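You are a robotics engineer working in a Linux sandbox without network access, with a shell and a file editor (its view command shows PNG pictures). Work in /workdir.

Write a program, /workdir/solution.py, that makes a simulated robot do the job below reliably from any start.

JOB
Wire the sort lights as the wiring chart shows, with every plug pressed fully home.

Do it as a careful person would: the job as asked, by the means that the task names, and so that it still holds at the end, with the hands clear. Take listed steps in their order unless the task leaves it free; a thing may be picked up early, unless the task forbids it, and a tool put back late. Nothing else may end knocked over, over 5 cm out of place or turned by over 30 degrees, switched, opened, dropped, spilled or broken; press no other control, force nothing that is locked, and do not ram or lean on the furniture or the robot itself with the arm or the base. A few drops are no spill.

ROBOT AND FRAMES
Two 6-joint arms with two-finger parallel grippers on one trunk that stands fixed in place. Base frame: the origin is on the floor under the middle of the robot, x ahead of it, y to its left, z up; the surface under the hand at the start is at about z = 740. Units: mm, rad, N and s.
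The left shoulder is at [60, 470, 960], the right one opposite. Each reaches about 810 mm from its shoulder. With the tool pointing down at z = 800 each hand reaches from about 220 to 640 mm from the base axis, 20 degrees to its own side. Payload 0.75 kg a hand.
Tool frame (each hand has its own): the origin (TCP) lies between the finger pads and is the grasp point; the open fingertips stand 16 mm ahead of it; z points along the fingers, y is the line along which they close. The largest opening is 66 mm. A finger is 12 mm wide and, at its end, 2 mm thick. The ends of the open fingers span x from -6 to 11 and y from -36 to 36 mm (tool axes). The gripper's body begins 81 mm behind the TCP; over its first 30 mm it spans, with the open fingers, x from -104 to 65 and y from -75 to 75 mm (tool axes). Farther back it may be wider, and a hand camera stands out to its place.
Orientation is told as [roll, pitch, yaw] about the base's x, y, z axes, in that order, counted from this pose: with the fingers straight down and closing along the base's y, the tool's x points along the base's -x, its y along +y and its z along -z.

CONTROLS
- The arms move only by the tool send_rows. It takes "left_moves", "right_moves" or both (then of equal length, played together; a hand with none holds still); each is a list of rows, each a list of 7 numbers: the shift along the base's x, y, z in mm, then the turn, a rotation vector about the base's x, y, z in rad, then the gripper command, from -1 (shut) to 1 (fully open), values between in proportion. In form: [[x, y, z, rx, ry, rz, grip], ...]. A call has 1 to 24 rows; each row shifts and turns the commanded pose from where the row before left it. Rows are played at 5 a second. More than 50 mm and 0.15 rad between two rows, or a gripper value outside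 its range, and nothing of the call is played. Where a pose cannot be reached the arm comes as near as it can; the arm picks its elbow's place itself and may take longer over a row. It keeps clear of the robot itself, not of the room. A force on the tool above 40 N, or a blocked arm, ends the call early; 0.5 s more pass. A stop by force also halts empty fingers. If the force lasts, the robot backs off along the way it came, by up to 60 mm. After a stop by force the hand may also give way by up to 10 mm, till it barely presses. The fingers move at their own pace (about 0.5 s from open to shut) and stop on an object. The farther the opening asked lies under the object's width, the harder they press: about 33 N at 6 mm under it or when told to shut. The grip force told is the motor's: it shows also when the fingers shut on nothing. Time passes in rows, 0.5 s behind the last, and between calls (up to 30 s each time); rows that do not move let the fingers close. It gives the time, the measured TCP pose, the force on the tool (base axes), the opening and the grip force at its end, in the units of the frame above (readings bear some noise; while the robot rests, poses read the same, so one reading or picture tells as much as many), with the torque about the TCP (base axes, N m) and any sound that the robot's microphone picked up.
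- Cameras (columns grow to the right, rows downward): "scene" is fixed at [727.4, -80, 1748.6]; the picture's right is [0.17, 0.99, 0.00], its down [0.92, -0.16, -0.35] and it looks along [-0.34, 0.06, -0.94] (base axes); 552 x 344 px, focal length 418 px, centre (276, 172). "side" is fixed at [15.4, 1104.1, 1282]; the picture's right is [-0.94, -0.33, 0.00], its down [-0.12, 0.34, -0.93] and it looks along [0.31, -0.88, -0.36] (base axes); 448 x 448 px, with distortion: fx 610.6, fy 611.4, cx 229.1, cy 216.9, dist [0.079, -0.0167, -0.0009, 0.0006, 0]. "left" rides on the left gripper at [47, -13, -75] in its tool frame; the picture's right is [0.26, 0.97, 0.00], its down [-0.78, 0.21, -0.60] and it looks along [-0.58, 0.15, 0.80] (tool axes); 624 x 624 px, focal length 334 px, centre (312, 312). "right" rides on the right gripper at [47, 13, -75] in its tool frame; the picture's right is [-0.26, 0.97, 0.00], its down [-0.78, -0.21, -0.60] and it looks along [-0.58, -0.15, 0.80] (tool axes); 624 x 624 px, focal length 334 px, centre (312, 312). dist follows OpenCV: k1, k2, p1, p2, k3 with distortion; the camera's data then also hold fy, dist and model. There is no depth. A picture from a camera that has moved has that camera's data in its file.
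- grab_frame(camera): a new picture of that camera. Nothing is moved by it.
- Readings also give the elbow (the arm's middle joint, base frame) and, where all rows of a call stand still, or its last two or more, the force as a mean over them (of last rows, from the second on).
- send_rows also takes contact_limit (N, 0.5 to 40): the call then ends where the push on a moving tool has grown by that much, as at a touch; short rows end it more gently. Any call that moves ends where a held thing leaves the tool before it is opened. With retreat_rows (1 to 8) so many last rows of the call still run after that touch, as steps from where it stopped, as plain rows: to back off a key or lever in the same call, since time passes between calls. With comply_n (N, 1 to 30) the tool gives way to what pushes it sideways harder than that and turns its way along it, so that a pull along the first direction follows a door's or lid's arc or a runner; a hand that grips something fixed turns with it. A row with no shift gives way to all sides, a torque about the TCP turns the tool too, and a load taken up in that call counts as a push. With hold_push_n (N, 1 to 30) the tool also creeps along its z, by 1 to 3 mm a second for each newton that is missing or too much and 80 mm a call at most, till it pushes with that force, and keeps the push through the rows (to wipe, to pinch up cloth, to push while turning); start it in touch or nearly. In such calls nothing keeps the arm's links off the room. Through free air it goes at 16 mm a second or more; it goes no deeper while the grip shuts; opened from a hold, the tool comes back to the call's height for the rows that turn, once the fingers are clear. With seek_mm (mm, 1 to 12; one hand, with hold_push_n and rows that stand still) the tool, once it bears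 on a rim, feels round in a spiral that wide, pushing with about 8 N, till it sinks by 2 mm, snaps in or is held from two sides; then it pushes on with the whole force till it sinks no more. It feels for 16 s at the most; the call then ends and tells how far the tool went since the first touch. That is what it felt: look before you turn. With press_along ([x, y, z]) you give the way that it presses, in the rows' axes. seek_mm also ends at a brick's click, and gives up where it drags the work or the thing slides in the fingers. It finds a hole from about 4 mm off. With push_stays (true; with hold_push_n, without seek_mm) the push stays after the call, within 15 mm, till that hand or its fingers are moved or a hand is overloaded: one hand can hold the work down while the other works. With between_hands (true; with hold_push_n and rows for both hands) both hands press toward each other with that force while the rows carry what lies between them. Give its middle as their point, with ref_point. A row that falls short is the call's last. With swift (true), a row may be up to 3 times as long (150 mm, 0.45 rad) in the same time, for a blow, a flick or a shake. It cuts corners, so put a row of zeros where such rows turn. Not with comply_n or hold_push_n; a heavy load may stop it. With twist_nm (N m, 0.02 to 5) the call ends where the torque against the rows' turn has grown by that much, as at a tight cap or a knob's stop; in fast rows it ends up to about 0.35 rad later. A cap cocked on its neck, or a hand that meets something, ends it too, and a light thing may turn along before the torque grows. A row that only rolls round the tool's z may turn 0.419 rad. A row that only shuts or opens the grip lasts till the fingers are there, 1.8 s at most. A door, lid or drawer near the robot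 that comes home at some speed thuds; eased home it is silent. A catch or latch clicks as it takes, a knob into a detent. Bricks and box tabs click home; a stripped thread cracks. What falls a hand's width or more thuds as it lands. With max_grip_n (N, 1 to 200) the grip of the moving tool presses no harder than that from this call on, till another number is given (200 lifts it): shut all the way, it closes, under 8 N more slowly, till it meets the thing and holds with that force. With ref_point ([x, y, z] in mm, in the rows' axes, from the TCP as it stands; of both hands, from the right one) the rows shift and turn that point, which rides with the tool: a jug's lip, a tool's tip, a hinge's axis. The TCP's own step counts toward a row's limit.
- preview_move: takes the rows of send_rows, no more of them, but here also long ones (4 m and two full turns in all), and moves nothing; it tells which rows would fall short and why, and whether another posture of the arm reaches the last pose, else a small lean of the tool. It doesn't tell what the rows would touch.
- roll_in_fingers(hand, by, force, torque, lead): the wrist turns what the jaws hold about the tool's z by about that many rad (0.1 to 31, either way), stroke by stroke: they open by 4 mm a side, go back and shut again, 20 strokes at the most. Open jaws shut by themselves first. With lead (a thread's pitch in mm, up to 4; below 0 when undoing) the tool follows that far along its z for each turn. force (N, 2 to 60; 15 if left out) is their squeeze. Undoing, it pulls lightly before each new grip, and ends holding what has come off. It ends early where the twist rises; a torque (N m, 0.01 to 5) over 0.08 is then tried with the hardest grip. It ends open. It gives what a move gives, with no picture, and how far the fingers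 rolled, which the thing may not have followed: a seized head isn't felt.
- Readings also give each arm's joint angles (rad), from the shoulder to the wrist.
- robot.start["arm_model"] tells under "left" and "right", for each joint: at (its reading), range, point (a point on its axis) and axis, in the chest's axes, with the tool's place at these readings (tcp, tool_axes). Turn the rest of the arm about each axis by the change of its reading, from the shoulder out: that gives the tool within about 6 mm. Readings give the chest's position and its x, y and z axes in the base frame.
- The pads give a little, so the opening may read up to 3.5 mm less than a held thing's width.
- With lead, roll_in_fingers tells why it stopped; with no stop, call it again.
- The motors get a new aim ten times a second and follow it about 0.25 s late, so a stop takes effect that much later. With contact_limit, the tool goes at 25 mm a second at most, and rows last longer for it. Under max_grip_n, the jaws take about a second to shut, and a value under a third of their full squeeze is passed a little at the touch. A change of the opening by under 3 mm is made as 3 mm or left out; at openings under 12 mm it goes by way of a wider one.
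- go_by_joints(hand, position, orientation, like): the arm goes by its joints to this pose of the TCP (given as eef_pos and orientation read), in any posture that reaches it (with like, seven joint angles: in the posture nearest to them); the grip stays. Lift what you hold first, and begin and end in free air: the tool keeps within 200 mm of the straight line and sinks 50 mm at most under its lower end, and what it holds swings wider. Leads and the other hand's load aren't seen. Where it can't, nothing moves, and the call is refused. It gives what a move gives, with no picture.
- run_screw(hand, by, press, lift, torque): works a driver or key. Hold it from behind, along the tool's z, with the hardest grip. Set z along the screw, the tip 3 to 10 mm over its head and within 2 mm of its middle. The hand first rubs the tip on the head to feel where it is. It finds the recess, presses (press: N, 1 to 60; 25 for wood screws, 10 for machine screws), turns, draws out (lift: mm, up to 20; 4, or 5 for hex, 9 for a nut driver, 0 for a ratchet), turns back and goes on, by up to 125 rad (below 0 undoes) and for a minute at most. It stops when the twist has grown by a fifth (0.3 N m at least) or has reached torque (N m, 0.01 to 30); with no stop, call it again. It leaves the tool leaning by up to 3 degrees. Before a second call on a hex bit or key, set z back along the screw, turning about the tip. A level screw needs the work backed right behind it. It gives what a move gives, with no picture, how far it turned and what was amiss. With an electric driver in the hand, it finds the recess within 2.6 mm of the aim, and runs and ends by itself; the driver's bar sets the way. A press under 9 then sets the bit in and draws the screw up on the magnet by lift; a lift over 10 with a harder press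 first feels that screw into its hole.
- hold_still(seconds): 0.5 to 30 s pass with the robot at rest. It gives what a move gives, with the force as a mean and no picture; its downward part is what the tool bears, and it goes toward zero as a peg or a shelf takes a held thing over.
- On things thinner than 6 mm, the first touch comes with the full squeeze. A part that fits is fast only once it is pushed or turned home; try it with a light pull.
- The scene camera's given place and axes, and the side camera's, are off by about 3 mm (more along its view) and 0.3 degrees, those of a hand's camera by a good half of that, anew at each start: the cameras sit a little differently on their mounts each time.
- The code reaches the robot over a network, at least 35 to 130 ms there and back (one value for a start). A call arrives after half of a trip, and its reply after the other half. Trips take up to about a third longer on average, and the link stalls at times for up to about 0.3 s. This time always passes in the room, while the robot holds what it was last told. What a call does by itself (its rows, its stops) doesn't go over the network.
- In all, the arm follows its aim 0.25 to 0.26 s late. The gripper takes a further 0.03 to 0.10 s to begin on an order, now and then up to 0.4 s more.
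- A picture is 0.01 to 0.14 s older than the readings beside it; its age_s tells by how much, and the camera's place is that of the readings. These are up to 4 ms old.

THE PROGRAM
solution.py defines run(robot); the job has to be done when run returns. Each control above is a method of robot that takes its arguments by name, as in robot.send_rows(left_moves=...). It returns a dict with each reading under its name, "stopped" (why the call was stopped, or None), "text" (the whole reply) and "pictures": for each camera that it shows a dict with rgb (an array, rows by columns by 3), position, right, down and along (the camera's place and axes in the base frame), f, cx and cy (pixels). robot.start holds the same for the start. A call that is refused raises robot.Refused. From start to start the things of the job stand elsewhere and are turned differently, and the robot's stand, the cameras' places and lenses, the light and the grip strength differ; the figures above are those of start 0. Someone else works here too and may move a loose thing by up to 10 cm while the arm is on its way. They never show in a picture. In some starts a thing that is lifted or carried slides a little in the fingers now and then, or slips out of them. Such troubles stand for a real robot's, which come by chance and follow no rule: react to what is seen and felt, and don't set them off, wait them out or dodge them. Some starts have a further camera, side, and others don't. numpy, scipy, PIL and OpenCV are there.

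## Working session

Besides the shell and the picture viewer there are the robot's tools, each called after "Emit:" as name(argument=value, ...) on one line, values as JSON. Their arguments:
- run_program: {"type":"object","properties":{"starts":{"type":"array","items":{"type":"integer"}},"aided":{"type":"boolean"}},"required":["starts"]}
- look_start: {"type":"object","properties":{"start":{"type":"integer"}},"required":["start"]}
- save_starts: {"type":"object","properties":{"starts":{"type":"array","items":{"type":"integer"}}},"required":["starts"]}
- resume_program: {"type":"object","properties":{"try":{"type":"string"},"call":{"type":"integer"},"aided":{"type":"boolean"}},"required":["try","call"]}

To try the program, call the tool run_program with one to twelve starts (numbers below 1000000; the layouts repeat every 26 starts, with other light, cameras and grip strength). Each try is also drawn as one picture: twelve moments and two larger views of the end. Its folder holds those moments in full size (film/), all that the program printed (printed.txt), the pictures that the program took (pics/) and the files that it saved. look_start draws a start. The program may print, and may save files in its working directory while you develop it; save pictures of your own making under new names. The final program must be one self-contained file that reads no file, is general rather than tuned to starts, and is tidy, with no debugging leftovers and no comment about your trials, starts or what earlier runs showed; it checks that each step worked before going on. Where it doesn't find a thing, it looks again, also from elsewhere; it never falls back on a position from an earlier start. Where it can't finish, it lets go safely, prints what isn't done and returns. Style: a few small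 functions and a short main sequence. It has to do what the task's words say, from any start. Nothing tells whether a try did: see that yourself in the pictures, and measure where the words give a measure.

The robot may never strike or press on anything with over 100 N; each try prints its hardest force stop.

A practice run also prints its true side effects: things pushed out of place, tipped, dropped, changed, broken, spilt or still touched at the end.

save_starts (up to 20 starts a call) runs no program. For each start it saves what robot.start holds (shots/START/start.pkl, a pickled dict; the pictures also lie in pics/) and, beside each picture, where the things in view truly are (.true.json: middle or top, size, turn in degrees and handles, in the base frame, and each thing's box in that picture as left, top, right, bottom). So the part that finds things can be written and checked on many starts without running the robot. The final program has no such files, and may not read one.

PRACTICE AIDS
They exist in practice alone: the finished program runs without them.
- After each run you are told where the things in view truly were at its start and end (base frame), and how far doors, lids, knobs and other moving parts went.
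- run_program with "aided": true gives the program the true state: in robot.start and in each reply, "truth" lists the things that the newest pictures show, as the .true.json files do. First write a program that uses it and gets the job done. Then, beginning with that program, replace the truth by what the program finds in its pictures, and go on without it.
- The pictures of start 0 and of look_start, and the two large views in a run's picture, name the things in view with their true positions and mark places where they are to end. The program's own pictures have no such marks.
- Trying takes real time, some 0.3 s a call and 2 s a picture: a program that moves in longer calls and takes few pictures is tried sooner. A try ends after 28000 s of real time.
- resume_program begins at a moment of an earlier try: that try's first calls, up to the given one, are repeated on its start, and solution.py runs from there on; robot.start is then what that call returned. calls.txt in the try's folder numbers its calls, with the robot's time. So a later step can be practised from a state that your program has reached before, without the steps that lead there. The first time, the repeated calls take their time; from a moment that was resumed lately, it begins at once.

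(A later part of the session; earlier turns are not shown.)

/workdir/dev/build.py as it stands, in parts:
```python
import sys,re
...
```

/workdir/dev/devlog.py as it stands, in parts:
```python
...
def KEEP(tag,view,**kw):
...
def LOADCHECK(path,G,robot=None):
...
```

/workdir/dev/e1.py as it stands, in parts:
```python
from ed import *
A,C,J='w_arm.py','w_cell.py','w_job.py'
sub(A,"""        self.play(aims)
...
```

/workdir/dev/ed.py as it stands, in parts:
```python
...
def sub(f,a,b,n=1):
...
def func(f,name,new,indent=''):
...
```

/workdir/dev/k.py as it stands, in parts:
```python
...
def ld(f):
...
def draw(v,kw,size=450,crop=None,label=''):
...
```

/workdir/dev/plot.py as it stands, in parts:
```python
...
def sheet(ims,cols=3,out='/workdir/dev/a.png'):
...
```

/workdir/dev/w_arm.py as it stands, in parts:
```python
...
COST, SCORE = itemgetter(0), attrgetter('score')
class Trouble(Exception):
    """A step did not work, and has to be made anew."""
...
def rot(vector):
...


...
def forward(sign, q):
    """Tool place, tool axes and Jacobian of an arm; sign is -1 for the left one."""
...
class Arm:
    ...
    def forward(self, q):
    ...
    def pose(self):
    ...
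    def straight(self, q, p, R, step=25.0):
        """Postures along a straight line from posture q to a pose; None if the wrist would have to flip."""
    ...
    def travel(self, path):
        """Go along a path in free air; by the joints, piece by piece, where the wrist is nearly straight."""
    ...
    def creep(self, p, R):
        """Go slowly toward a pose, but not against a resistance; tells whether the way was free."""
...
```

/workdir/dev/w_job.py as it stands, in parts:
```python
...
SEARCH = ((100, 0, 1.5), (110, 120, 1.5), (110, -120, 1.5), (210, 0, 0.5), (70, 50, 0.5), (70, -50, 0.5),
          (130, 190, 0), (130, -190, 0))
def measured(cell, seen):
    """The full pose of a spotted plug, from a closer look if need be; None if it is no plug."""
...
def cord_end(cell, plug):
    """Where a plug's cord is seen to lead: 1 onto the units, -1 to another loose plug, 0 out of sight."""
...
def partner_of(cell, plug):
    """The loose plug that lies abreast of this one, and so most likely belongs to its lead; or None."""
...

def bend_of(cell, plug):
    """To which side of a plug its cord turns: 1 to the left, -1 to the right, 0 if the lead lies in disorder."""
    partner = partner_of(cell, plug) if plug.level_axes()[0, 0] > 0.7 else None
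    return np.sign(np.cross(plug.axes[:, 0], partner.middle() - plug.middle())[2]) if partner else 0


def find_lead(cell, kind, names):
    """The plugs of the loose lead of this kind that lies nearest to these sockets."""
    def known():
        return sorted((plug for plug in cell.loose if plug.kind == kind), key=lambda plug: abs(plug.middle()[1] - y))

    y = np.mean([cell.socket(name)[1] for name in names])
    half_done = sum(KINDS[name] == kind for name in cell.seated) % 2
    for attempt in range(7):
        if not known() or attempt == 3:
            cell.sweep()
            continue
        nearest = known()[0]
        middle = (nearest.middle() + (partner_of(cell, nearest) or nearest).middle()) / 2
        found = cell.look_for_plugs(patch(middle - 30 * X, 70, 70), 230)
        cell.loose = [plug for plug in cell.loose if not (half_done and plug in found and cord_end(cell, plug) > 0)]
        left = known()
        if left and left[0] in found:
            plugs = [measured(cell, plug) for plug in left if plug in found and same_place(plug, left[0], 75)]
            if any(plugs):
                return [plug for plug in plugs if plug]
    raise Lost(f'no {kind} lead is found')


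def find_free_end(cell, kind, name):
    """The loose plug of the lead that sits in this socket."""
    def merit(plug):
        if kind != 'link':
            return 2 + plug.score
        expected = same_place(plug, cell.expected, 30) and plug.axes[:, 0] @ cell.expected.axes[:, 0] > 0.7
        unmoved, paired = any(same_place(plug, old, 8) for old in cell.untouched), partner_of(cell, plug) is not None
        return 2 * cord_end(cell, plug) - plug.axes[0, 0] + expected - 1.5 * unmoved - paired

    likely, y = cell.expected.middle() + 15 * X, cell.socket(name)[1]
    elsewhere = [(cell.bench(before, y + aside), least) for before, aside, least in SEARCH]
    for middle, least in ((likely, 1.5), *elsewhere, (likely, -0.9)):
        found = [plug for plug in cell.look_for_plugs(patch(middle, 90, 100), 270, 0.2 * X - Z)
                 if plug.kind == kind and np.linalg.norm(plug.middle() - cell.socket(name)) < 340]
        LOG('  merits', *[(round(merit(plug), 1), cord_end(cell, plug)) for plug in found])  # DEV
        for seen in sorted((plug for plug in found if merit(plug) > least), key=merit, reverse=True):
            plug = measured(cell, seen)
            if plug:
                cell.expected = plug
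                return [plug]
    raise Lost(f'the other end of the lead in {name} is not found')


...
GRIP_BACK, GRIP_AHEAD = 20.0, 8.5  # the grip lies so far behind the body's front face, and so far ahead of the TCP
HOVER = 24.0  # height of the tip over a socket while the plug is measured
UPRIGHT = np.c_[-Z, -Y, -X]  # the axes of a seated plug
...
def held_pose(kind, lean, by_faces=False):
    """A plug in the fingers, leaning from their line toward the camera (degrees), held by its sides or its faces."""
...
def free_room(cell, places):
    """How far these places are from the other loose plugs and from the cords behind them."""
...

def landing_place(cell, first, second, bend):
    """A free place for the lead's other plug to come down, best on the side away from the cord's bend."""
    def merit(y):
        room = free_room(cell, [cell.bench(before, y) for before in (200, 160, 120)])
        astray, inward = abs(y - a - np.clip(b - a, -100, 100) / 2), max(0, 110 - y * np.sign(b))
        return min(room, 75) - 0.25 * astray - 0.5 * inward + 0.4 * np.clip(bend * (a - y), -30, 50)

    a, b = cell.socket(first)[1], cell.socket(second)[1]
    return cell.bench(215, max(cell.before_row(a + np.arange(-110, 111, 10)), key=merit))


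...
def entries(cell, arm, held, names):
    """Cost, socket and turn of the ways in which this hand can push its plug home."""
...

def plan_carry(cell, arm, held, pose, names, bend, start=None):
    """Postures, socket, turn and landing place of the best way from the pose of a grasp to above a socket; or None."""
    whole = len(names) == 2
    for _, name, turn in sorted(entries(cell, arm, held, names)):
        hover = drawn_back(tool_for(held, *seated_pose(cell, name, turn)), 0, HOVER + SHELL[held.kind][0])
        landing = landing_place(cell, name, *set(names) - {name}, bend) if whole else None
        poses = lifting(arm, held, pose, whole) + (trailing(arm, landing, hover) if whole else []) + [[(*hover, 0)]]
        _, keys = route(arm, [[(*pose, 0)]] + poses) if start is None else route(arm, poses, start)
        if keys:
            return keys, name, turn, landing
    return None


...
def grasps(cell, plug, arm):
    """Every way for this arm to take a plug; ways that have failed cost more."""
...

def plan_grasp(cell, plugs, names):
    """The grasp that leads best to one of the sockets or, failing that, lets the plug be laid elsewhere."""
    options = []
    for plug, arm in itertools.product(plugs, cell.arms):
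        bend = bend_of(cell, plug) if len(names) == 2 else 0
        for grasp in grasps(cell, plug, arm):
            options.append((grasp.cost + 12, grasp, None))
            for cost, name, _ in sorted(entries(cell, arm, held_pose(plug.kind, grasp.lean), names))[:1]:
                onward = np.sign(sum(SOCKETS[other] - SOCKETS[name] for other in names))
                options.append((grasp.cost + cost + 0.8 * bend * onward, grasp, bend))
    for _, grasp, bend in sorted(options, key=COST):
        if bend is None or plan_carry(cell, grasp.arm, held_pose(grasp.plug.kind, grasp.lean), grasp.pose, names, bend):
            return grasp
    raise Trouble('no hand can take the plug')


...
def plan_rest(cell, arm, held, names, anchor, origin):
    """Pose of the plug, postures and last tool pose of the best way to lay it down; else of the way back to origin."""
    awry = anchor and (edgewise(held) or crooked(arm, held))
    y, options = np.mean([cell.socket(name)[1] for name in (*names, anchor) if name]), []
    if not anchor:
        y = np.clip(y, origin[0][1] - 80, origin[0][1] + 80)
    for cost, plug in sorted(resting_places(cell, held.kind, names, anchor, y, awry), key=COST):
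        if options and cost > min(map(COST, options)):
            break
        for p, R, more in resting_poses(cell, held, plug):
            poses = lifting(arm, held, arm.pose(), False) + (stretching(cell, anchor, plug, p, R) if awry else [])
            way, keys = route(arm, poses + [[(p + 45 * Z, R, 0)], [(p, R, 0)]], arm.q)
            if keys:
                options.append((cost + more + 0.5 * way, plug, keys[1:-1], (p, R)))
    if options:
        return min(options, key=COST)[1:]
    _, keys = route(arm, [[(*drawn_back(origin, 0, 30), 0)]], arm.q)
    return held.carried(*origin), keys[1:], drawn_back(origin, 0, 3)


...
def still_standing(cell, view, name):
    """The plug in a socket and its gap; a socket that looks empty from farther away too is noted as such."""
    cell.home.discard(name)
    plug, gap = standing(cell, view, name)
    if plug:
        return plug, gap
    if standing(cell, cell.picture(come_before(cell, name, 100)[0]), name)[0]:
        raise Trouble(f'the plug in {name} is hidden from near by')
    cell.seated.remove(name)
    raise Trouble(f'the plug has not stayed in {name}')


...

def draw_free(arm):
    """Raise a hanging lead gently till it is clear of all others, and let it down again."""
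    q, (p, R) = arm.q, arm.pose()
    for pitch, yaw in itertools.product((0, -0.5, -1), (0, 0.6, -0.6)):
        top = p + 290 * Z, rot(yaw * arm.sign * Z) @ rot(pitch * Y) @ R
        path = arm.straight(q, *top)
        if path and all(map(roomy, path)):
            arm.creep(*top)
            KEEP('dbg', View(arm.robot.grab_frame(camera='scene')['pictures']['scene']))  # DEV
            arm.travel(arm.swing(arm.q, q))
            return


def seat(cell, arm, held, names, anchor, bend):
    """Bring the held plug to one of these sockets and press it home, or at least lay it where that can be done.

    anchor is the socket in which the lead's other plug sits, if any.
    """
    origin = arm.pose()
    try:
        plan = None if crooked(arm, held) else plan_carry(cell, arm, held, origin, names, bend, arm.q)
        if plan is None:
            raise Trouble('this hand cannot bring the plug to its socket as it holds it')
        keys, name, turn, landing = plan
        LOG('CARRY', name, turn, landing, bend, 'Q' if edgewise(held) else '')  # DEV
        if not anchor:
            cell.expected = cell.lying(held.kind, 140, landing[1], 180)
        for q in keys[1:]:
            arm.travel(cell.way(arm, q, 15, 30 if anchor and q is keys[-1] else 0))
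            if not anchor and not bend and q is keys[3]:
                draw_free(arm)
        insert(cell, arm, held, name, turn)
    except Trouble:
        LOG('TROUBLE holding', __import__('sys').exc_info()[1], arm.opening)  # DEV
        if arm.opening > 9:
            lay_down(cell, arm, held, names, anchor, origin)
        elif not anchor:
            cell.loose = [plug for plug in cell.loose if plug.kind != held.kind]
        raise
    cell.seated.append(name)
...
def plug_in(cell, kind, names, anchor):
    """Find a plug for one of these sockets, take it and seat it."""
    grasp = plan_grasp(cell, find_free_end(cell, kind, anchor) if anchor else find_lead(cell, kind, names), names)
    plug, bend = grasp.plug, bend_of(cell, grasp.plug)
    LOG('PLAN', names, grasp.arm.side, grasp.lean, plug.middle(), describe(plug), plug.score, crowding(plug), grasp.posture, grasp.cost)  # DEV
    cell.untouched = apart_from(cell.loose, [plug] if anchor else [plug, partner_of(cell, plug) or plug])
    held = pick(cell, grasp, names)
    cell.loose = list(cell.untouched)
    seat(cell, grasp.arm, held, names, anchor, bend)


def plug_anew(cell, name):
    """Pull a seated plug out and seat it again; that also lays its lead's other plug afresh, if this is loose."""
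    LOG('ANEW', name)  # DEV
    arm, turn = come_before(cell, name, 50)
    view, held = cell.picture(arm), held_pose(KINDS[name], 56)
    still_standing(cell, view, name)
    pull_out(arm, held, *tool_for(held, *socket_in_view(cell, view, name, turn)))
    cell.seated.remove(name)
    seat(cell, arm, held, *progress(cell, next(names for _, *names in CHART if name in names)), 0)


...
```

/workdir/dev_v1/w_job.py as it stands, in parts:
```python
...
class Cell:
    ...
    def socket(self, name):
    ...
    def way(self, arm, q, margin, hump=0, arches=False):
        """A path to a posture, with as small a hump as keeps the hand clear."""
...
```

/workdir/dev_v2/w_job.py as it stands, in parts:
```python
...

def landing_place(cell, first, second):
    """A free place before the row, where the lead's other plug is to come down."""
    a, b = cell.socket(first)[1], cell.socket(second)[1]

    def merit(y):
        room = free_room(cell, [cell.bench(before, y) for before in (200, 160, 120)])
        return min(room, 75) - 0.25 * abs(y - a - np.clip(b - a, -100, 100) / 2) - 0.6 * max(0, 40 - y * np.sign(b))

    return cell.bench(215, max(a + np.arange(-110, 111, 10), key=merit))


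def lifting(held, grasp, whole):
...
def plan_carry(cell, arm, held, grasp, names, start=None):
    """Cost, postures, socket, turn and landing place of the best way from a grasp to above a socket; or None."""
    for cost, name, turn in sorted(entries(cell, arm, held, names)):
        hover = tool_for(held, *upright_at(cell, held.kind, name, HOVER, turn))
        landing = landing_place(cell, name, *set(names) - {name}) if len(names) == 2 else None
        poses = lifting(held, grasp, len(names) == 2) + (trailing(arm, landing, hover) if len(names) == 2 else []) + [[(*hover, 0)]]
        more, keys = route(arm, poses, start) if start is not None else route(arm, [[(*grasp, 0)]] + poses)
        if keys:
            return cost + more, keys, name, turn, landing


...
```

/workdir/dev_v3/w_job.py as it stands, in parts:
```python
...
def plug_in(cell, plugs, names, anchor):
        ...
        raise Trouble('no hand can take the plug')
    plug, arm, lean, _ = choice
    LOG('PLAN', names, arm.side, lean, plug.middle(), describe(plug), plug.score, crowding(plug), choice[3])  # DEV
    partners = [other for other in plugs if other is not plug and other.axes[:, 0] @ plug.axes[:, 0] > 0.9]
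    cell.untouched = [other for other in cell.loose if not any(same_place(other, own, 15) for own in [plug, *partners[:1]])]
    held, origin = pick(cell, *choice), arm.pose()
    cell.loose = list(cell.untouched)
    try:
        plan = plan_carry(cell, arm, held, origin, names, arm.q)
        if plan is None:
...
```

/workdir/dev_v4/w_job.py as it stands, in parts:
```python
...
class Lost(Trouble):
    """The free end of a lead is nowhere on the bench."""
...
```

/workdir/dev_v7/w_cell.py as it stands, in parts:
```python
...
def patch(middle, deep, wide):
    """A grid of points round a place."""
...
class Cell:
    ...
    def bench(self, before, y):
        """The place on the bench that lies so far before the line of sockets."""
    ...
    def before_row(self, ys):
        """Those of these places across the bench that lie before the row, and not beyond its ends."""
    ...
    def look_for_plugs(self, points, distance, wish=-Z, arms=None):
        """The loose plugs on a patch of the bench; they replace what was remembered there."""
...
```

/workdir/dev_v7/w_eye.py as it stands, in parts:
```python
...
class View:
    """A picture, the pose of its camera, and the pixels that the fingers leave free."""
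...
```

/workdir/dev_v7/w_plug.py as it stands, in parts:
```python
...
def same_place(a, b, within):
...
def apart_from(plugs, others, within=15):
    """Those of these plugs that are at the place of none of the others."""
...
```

View /workdir/dev/a.png

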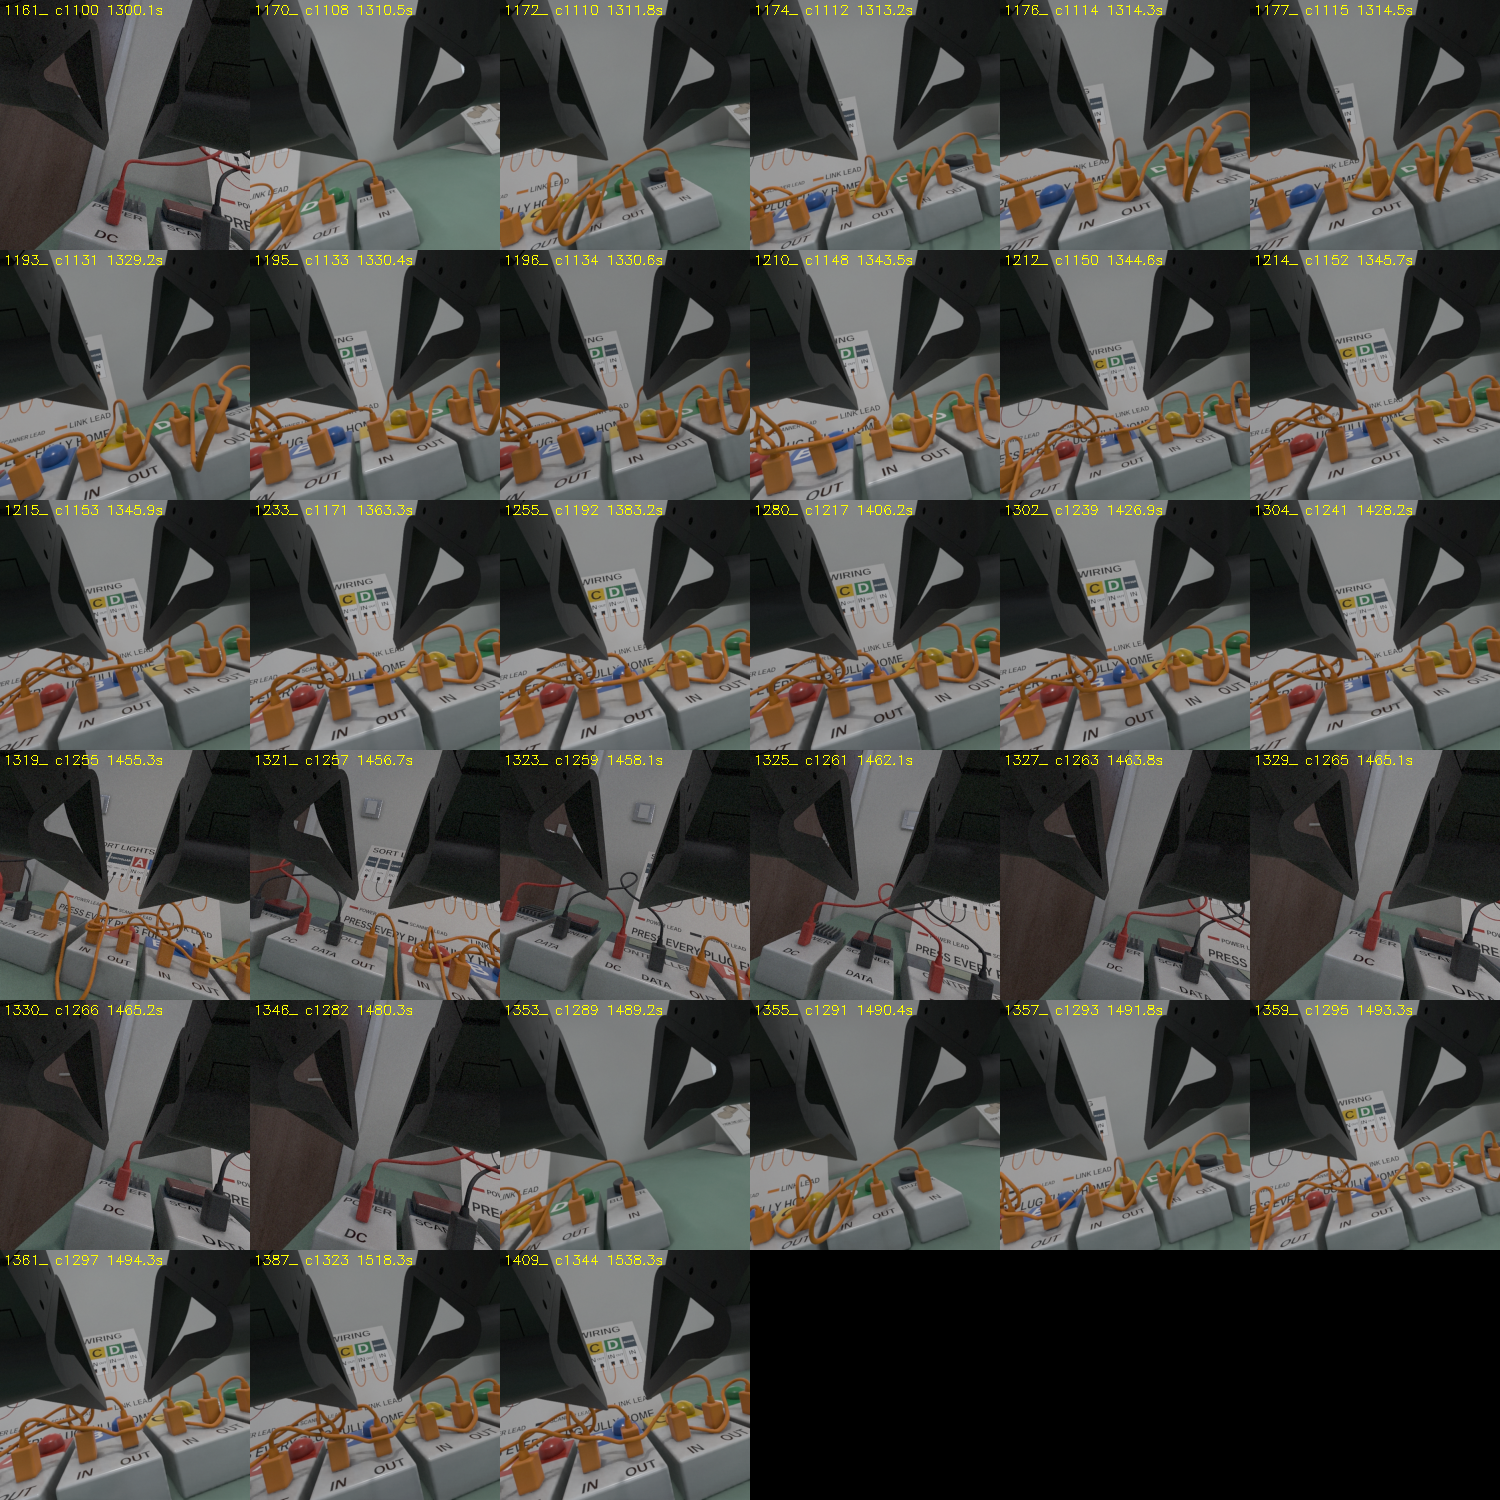

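```bash
cd /workdir && sed -n 1232,1256p runs/038_start101/calls.txt | tr '\n' ';'; grep -a -n "109 N" runs/038_start101/printed.txt | cut -c1-60; awk 'NR>1344 && NR<1480' runs/038_start101/calls.txt | awk '{printf "%s:%s%s ", $1,$2,substr($4,1,2)}'; echo; grep -a -h -o "limit at [0-9]* N" runs/0[23]*/printed.txt | awk '{print $3}' | sort -n | uniq -c | tr '\n' ';'; grep -a "limit at \([6-9][0-9]\|1[0-9][0-9]\) N" runs/0[23]*/printed.txt | cut -c1-150
```

```text
1232 1420.8 s send_rows;1233 1421.8 s send_rows;1234 1422.7 s send_rows;1235 1423.7 s send_rows;1236 1424.7 s send_rows;1237 1425.6 s send_rows;1238 1426.8 s send_rows;1239 1426.9 s grab_frame;1240 1428.1 s go_by_joints;1241 1428.2 s grab_frame;1242 1430.1 s send_rows;1243 1430.9 s send_rows;1244 1431.6 s send_rows;1245 1432.4 s send_rows;1246 1433.2 s send_rows;1247 1434.5 s send_rows;1248 1435.7 s send_rows;1249 1436.5 s send_rows;1250 1437.4 s send_rows;1251 1438.6 s send_rows;1252 1447.3 s send_rows;1253 1450.6 s go_by_joints;1254 1455.2 s send_rows;1255 1455.3 s grab_frame;1256 1456.7 s go_by_joints;18:B OUT: stopped in row 1 (right hand): the force on the to
1345:1539.2go 1346:1540.6se 1347:1541.4se 1348:1542.3se 1349:1543.0se 1350:1543.8se 1351:1544.6se 1352:1545.4se 1353:1546.1se 1354:1546.9se 1355:1547.9se 1356:1548.7se 1357:1549.6se 1358:1550.6se 1359:1551.6se 1360:1552.5se 1361:1553.5se 1362:1554.5se 1363:1555.5se 1364:1556.5se 1365:1557.4se 1366:1558.4se 1367:1559.4se 1368:1560.3se 1369:1561.3se 1370:1562.3se 1371:1563.5se 1372:1563.5gr 1373:1564.5go 1374:1565.9se 1375:1566.6se 1376:1567.4se 1377:1568.2se 1378:1569.0se 1379:1569.7se 1380:1570.6se 1381:1571.5se 1382:1572.2se 1383:1573.2se 1384:1574.0se 1385:1575.0se 1386:1575.9se 1387:1576.9se 1388:1577.9se 1389:1578.8se 1390:1579.8se 1391:1580.8se 1392:1581.8se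 1393:1582.7se 1394:1583.7se 1395:1584.7se 1396:1585.7se 1397:1586.6se 1398:1587.6se 1399:1588.8se 1400:1588.9gr 1401:1590.0go 1402:1590.1gr 1403:1591.9se 1404:1592.7se 1405:1593.5se 1406:1594.3se 1407:1595.4se 1408:1596.4se 1409:1597.4se 1410:1598.5se 1411:1599.4se 1412:1602.4se 1413:1603.2go 1414:1604.1se 1415:1605.3se 1416:1611.6se 1417:1614.8go 1418:1619.4se 1419:1619.5gr 1420:1620.9go 1421:1621.0gr 1422:1622.3go 1423:1622.4gr 1424:1626.2go 1425:1626.3gr 1426:1627.4go 1427:1627.5gr 1428:1627.7gr 1429:1628.8se 1430:1630.1se 1431:1630.9se 1432:1631.7se 1433:1632.5se 1434:1633.4se 1435:1634.2se 1436:1635.2se 1437:1636.1se 1438:1637.1se 1439:1638.1se 1440:1639.2se 1441:1640.1se 1442:1641.1se 1443:1642.1se 1444:1643.1se 1445:1644.0se 1446:1645.0se 1447:1646.0se 1448:1647.0se 1449:1647.9se 1450:1648.9se 1451:1650.2se 1452:1650.2gr 1453:1651.3go 1454:1652.7se 1455:1653.4se 1456:1654.4se 1457:1655.2se 1458:1656.2se 1459:1657.1se 1460:1658.1se 1461:1659.1se 1462:1660.0se 1463:1661.0se 1464:1662.0se 1465:1663.0se 1466:1663.9se 1467:1664.9se 1468:1665.9se 1469:1666.9se 1470:1667.8se 1471:1668.8se 1472:1669.8se 1473:1670.8se 1474:1671.9se 1475:1672.0gr 1476:1673.0go 1477:1674.4se 1478:1675.2se 1479:1675.9se 
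     12 40;      1 41;      1 42;      4 43;      2 44;      3 45;      1 46;      1 48;      5 49;      3 50;      6 51;      5 52;      3 53;      4 54;      1 55;      2 56;      2 59;      1 60;      1 61;      1 62;      1 63;      1 66;      1 79;      1 109;runs/032_start64/printed.txt:lifting the right hand: stopped in row 3 (right hand): the force on the tool passed its limit at 60 N (the readings are f
runs/032_start64/printed.txt:lifting the right hand: stopped in row 3 (right hand): the force on the tool passed its limit at 66 N (the readings are f
runs/032_start64/printed.txt:lifting the right hand: stopped in row 3 (right hand): the force on the tool passed its limit at 61 N (the readings are f
runs/032_start64/printed.txt:D OUT - BUZZER IN: stopped (right hand): the force on the tool passed its limit at 63 N (the readings are from after the 
runs/032_start64/printed.txt:D OUT - BUZZER IN: stopped (right hand): the force on the tool passed its limit at 79 N (the readings are from after the 
runs/032_start64/printed.txt:D OUT - BUZZER IN: stopped (right hand): the force on the tool passed its limit at 62 N (the readings are from after the 
runs/038_start101/printed.txt:B OUT: stopped in row 1 (right hand): the force on the tool passed its limit at 109 N (the readings are from after the s
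```

```bash
cd /workdir && for r in 037_start90 037_start64 037_start116; do echo $r; grep -a "dbg\|^CARRY\|^PLAN\|^near\|^picked\|merits" runs/$r/log.txt | awk '/dbg/{p=7; print prev} p>0{print; p--} {prev=$0}' | cut -c1-150; done; cd dev; cat > t_m.py <<'EOF'
from k import *
ims=[]
for r in sys.argv[1:]:
  for d in sorted(glob.glob(f'/workdir/runs/{r}*')):
    fs=sorted(glob.glob(d+'/keep/*.pkl'))
    for i,f in enumerate(fs):
        if 'dbg' in f:
            for g in [[g for g in fs[:i] if 'look' in g][-1],f,[g for g in fs[i:] if 'look' in g][0]]:
                tag,v,kw=ld(g); ims.append(draw(v,kw,260,(104,0,344) if v.rgb.shape[0]==344 else None,d[-3:]+'/'+os.path.basename(g)[:-4]))
sheet(ims,6)
EOF
python3 t_m.py 037
```

```text
037_start90
CARRY D OUT 0 [340.5 -293.1 740.0] 0 
KEEP 37 dbg
  merits (np.float64(2.9), 1)
PLAN ['BUZZER IN'] right 68 [398.2 -262.4 748.6] [-165.5 6.3 1.3] 0.88 0.00 [0.50 0.68 1.63 0.08 1.11 0.21] 1.44
near 0.86 [398.7 -261.7 750.6] [-166.0 12.0 0.6] was [398.2 -262.4 748.6] [-165.5 6.3 1.3]
picked 15.70 33.30 [18.9 0.3 16.6] 68 0.05 68.22
CARRY BUZZER IN 0 None 0 
PLAN ['A OUT', 'B IN'] left 56 [436.9 139.9 747.2] [25.6 -0.7 -0.5] 0.68 0.00 [0.97 0.78 1.57 -0.81 0.86 -1.17] 0.00
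CARRY CONTROLLER DATA 0 [338.9 125.4 740.0] 0 
KEEP 71 dbg
  merits
  merits (3.2, 1)
PLAN ['SCANNER DATA'] left 56 [351.8 180.0 748.4] [-179.1 4.3 1.6] 0.65 0.00 [0.62 0.83 1.43 0.34 1.32 0.46] 0.00
near 0.80 [356.6 180.2 749.2] [-179.6 -1.4 -0.3] was [351.8 180.0 748.4] [-179.1 4.3 1.6]
picked 16.60 33.10 [17.3 -1.5 19.1] 60 -0.10 59.90
CARRY SCANNER DATA 0 None 0 
037_start64
CARRY D OUT 0 [340.9 -294.3 740.0] 0 
KEEP 38 dbg
  merits (np.float64(3.0), 1)
PLAN ['BUZZER IN'] right 60 [345.0 -284.3 747.7] [-167.2 -3.7 0.6] 0.87 0.00 [0.48 0.75 1.63 0.15 1.36 0.18] 0.16
near 0.83 [346.7 -283.8 748.6] [-167.1 -4.9 0.2] was [345.0 -284.3 747.7] [-167.2 -3.7 0.6]
picked 15.80 33.20 [16.9 0.9 20.5] 60 0.10 60.22
CARRY BUZZER IN 0 None 0 
PLAN ['A OUT', 'B IN'] left 52 [437.0 138.7 747.4] [25.4 0.8 1.4] 0.75 0.00 [0.98 0.79 1.58 -0.86 0.88 -1.12] 0.21
CARRY CONTROLLER DATA 0 [340.9 164.4 740.0] 0 
KEEP 73 dbg
  merits
  merits (3.2, 1)
PLAN ['SCANNER DATA'] left 68 [403.6 197.1 749.9] [135.4 -6.1 13.7] 0.82 0.00 [0.69 0.96 1.13 -0.01 1.54 -0.11] 3.21
near 0.67 [404.2 196.5 750.5] [135.7 -2.3 10.0] was [403.6 197.1 749.9] [135.4 -6.1 13.7]
picked 19.90 33.60 [18.8 -0.2 14.8] 68 -0.29 67.72
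  merits (3.1, 1)
037_start116
CARRY D OUT 0 [339.8 -294.3 740.0] 0 
KEEP 37 dbg
  merits (np.float64(3.0), 1)
PLAN ['BUZZER IN'] right 72 [395.1 -212.4 747.5] [169.9 2.3 0.5] 0.87 0.00 [0.55 0.71 1.58 0.21 1.09 0.61] 2.57
near 0.86 [395.7 -212.7 748.1] [169.4 4.0 1.0] was [395.1 -212.4 747.5] [169.9 2.3 0.5]
picked 15.80 32.70 [19.3 0.7 15.2] 72 0.07 72.08
CARRY BUZZER IN 0 None 0 
PLAN ['A OUT', 'B IN'] left 52 [435.4 138.1 747.5] [25.3 1.3 0.6] 0.74 0.00 [0.98 0.79 1.57 -0.85 0.88 -1.12] 0.16
CARRY CONTROLLER DATA 0 [339.0 164.7 740.0] 0 
KEEP 76 dbg
  merits (3.1, 0)
PLAN ['SCANNER DATA'] left 68 [414.7 154.8 747.3] [-131.9 0.6 6.9] 0.80 0.00 [0.55 0.77 1.50 0.47 0.98 1.09] 2.35
near 0.78 [413.5 155.1 748.6] [-132.5 -9.1 -1.4] was [414.7 154.8 747.3] [-131.9 0.6 6.9]
picked 0.00 25.80 [18.3 5.3 17.8] 68 11.88 68.36
  merits (3.1, 0)
PLAN ['SCANNER DATA'] left 84 [449.0 178.8 750.5] [-175.9 -0.1 58.1] 0.70 0.35 [0.60 0.81 1.36 0.10 1.06 0.61] 14.35
```

View /workdir/dev/a.png

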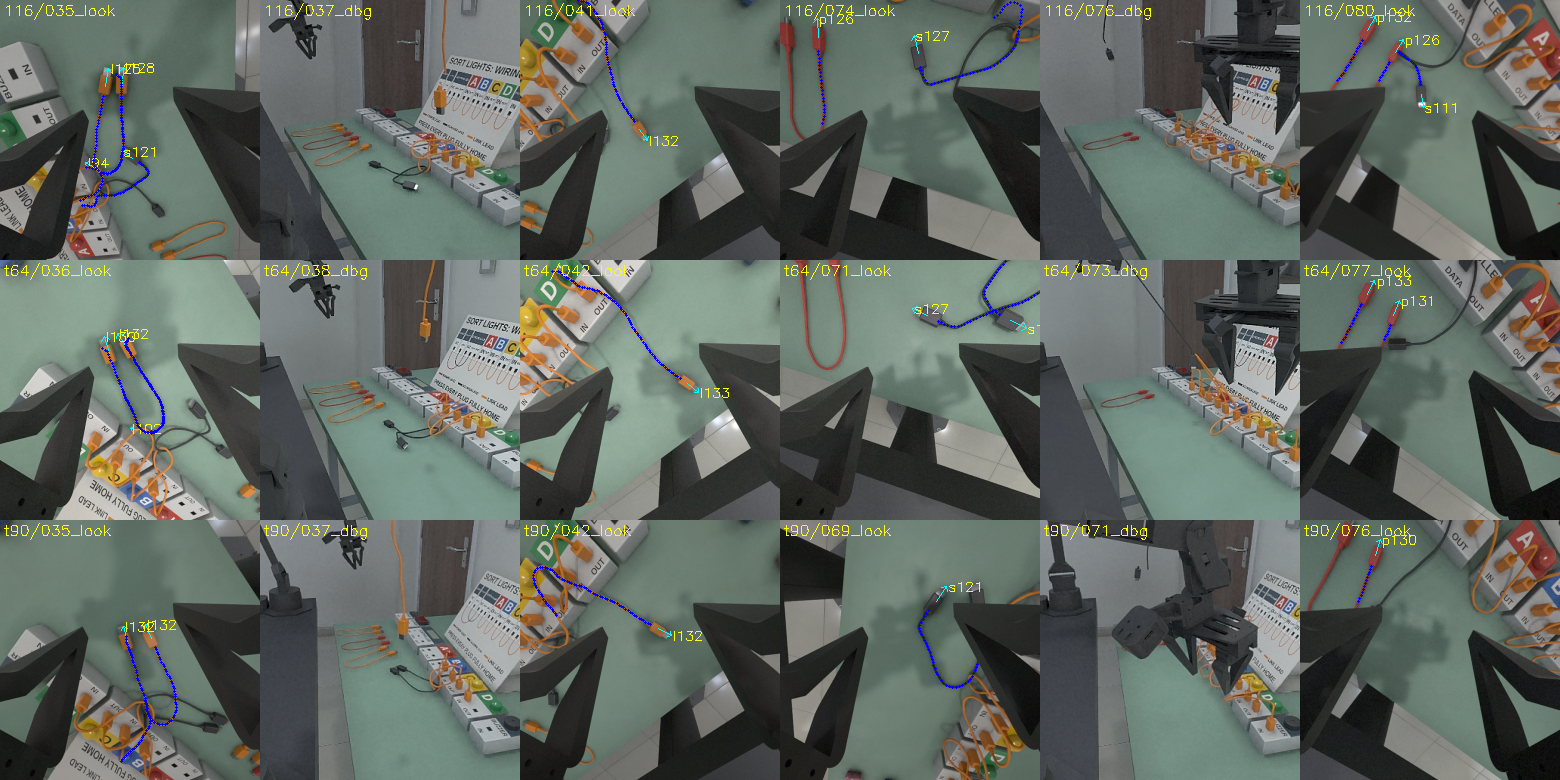

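```bash
cd /workdir && mkdir -p dev_v8 && cp dev/w_*.py dev_v8/ && cd dev && cat > /tmp/e.py <<'EOF'
from ed import *
f='w_job.py'
s=open(f).read()
a=s.index('def bend_of'); b=s.index('def find_lead'); open(f,'w').write(s[:a]+s[b:])
func(f,'draw_free','''
def draw_free(cell, arm):
    """Raise a lead gently till it hangs clear of all others; tells whether it has come free."""
    p, R = arm.pose()
    for before, pitch, yaw in itertools.product((200, 140), (0, -0.5, -1), (0, 0.6, -0.6)):
        top = cell.bench(before, p[1]) + 500 * Z, rot(yaw * arm.sign * Z) @ rot(pitch * Y) @ R
        path = arm.straight(arm.q, *top)
        if path and all(map(roomy, path)):
            LOG('DRAW', before, pitch, yaw)  # DEV
            return arm.creep(*top)
    LOG('DRAW impossible', p, arm.q)  # DEV
    return False
''')
sub(f,'''            arm.travel(cell.way(arm, q, 15, 30 if anchor and q is keys[-1] else 0))
            if not anchor and not bend and q is keys[3]:
                draw_free(arm)
''','''            aloft = not anchor and q is keys[3] and draw_free(cell, arm)
            aloft and KEEP('dbg', View(arm.robot.grab_frame(camera='scene')['pictures']['scene']))  # DEV
            arm.travel(cell.way(arm, q, 15, 120 if aloft else 30 if anchor and q is keys[-1] else 0))
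''')
sub(f,'def seat(cell, arm, held, names, anchor, bend)','def seat(cell, arm, held, names, anchor)')
sub(f,'origin, names, bend, arm.q)','origin, names, arm.q)')
sub(f,"landing, bend, 'Q'","landing, 'Q'")
sub(f,'plug, bend = grasp.plug, bend_of(cell, grasp.plug)','plug = grasp.plug')
sub(f,'names, anchor, bend)','names, anchor)')
sub(f,'if name in names)), 0)','if name in names)))')
sub(f,'def plan_carry(cell, arm, held, pose, names, bend, start=None)','def plan_carry(cell, arm, held, pose, names, start=None)')
sub(f,'- {name}, bend)','- {name})')
func(f,'landing_place','''
def landing_place(cell, first, second):
    """A free place for the lead's other plug to come down."""
    def merit(y):
        room = free_room(cell, [cell.bench(before, y) for before in (200, 160, 120)])
        astray, inward = abs(y - a - np.clip(b - a, -100, 100) / 2), max(0, 110 - y * np.sign(b))
        return min(room, 75) - 0.25 * astray - 0.5 * inward

    a, b = cell.socket(first)[1], cell.socket(second)[1]
    return cell.bench(215, max(cell.before_row(a + np.arange(-110, 111, 10)), key=merit))
''')
func(f,'plan_grasp','''
def plan_grasp(cell, plugs, names):
    """The grasp that leads best to one of the sockets or, failing that, lets the plug be laid elsewhere."""
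    options = []
    for plug, arm in itertools.product(plugs, cell.arms):
        for grasp in grasps(cell, plug, arm):
            held = held_pose(plug.kind, grasp.lean)
            options.append((grasp.cost + 12, grasp, None))
            options += [(grasp.cost + cost, grasp, held) for cost, *_ in sorted(entries(cell, arm, held, names))[:1]]
    for _, grasp, held in sorted(options, key=COST):
        if held is None or plan_carry(cell, grasp.arm, held, grasp.pose, names):
            return grasp
    raise Trouble('no hand can take the plug')
''')
func(f,'find_free_end','''
def in_disorder(cell):
    """Whether more link plugs have come or gone than the lead in work accounts for."""
    now, before = ([plug for plug in plugs if plug.kind == 'link'] for plugs in (cell.loose, cell.untouched))
    return len(apart_from(now, before) + apart_from(before, now)) > 2


def find_free_end(cell, kind, name):
    """The loose plug of the lead that sits in this socket; among leads that have moved, only a plain case counts."""
    def merit(plug):
        if kind != 'link':
            return 2 + plug.score
        expected = same_place(plug, cell.expected, 30) and plug.axes[:, 0] @ cell.expected.axes[:, 0] > 0.7
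        unmoved, paired = any(same_place(plug, old, 8) for old in cell.untouched), partner_of(cell, plug) is not None
        return 2 * cord_end(cell, plug) - plug.axes[0, 0] + 2 * expected - 4 * unmoved - paired

    likely, y = cell.expected.middle() + 15 * X, cell.socket(name)[1]
    elsewhere = [(cell.bench(before, y + aside), least) for before, aside, least in SEARCH]
    for middle, least in ((likely, 1.5), *elsewhere, (likely, -0.9)):
        found = [plug for plug in cell.look_for_plugs(patch(middle, 90, 100), 270, 0.2 * X - Z)
                 if plug.kind == kind and np.linalg.norm(plug.middle() - cell.socket(name)) < 340]
        least = 2.4 if in_disorder(cell) else least
        LOG('  merits', *[(round(merit(plug), 1), cord_end(cell, plug)) for plug in found], 'least', least)  # DEV
        for seen in sorted((plug for plug in found if merit(plug) > least), key=merit, reverse=True):
            plug = measured(cell, seen)
            if plug:
                cell.expected = plug
                return [plug]
    raise Lost(f'the other end of the lead in {name} is not found')
''')
sub(f,'''    cell.seated.remove(name)
    seat(cell''','''    cell.seated.remove(name)
    cell.untouched = list(cell.loose)
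    seat(cell''')
EOF
PYTHONPATH=. python3 /tmp/e.py; grep -n "bend" w_job.py; grep -n -B6 -A3 "^GRIP_BACK" w_job.py
cat > t_df.py <<'EOF'
from k import *
import re,collections,devlog
tag,cell,kw=devlog.LOADCHECK(sorted(glob.glob('/workdir/runs/036_start82/check/*'))[0],globals())
C=collections.Counter()
for f in glob.glob('/workdir/runs/02[67]*/log.txt')+glob.glob('/workdir/runs/03[0267]*/log.txt'):
    L=open(f,errors='ignore').read().split('\n')
    for l in L:
        m=re.match(r'CARRY .*?\[(\S+) \S+ 740',l)
        if m: row=float(m[1])+215
        m=re.match(r'(?:follow|jump) (\w+) (?:\d+ )?\[\S+ \S+ 1000.0\] \[(.*?)\]',l)
        if not m: continue
        arm=cell.arms[m.group(1)=='right']; q=np.array(m.group(2).split(),float); p,R,_=arm.forward(q)
        res=None
        for before,pitch,yaw in itertools.product((200,140),(0,-.5,-1),(0,.6,-.6)):
            path=arm.straight(q,np.array([row-before,p[1],1240]),rot(yaw*arm.sign*Z)@rot(pitch*Y)@R)
            if path and all(map(roomy,path)): res=(before,pitch,yaw,bool(min(abs(x[4]) for x in path)>.2)); break
        C[res]+=1
for k,v in C.most_common(): print(k,v)
EOF
python3 t_df.py
```

```text
355:    """The poses that draw a seated lead nearly straight before its plug is laid, so that the cord's bend lies flat."""
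(200, 0, 0, True) 171
(200, 0, 0.6, True) 49
(200, -0.5, 0.6, True) 20
(200, -0.5, 0, True) 11
(200, -1, 0, True) 5
(200, 0, -0.6, True) 2
(200, -1, 0.6, True) 1
```

```bash
cd /workdir/dev && cat > /tmp/e.py <<'EOF'
from ed import *
f='w_job.py'
old=open('../dev_v8/w_job.py').read()
a=old.index("is not found')\n",old.index('def find_free_end'))+len("is not found')\n"); b=old.index('HOVER = 24')
sub(f,"is not found')\nHOVER","is not found')\n"+old[a:b]+"HOVER")
sub(f,'''    for before, pitch, yaw in itertools.product((200, 140), (0, -0.5, -1), (0, 0.6, -0.6)):
        top = cell.bench(before, p[1])''','''    for pitch, yaw in itertools.product((0, -0.5, -1, 0.5), (0, 0.6, -0.6)):
        top = cell.bench(200, p[1])''')
sub(f,"LOG('DRAW', before, pitch","LOG('DRAW', pitch")
EOF
PYTHONPATH=. python3 /tmp/e.py; diff ../dev_v8/w_job.py w_job.py | grep "^<" | cut -c1-100; cd ..; python3 dev/build.py
```

```text
< def bend_of(cell, plug):
<     """To which side of a plug its cord turns: 1 to the left, -1 to the right, 0 if the lead lies 
<     partner = partner_of(cell, plug) if plug.level_axes()[0, 0] > 0.7 else None
<     return np.sign(np.cross(plug.axes[:, 0], partner.middle() - plug.middle())[2]) if partner else
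< 
< 
<     """The loose plug of the lead that sits in this socket."""
<         return 2 * cord_end(cell, plug) - plug.axes[0, 0] + expected - 1.5 * unmoved - paired
<         LOG('  merits', *[(round(merit(plug), 1), cord_end(cell, plug)) for plug in found])  # DEV
< def landing_place(cell, first, second, bend):
<     """A free place for the lead's other plug to come down, best on the side away from the cord's 
<         return min(room, 75) - 0.25 * astray - 0.5 * inward + 0.4 * np.clip(bend * (a - y), -30, 5
< def plan_carry(cell, arm, held, pose, names, bend, start=None):
<         landing = landing_place(cell, name, *set(names) - {name}, bend) if whole else None
<         bend = bend_of(cell, plug) if len(names) == 2 else 0
<             for cost, name, _ in sorted(entries(cell, arm, held_pose(plug.kind, grasp.lean), names
<                 onward = np.sign(sum(SOCKETS[other] - SOCKETS[name] for other in names))
<                 options.append((grasp.cost + cost + 0.8 * bend * onward, grasp, bend))
<     for _, grasp, bend in sorted(options, key=COST):
<         if bend is None or plan_carry(cell, grasp.arm, held_pose(grasp.plug.kind, grasp.lean), gra
< 
< # ------------------------------------------------------------------------------------------------
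< # Taking a plug up, and laying it down
< 
< def draw_free(arm):
<     """Raise a hanging lead gently till it is clear of all others, and let it down again."""
<     q, (p, R) = arm.q, arm.pose()
<     for pitch, yaw in itertools.product((0, -0.5, -1), (0, 0.6, -0.6)):
<         top = p + 290 * Z, rot(yaw * arm.sign * Z) @ rot(pitch * Y) @ R
<         path = arm.straight(q, *top)
<             arm.creep(*top)
<             KEEP('dbg', View(arm.robot.grab_frame(camera='scene')['pictures']['scene']))  # DEV
<             arm.travel(arm.swing(arm.q, q))
<             return
< def seat(cell, arm, held, names, anchor, bend):
<         plan = None if crooked(arm, held) else plan_carry(cell, arm, held, origin, names, bend, ar
<         LOG('CARRY', name, turn, landing, bend, 'Q' if edgewise(held) else '')  # DEV
<             arm.travel(cell.way(arm, q, 15, 30 if anchor and q is keys[-1] else 0))
<             if not anchor and not bend and q is keys[3]:
<                 draw_free(arm)
<     plug, bend = grasp.plug, bend_of(cell, grasp.plug)
<     seat(cell, grasp.arm, held, names, anchor, bend)
<     seat(cell, arm, held, *progress(cell, next(names for _, *names in CHART if name in names)), 0)
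1770 lines
```

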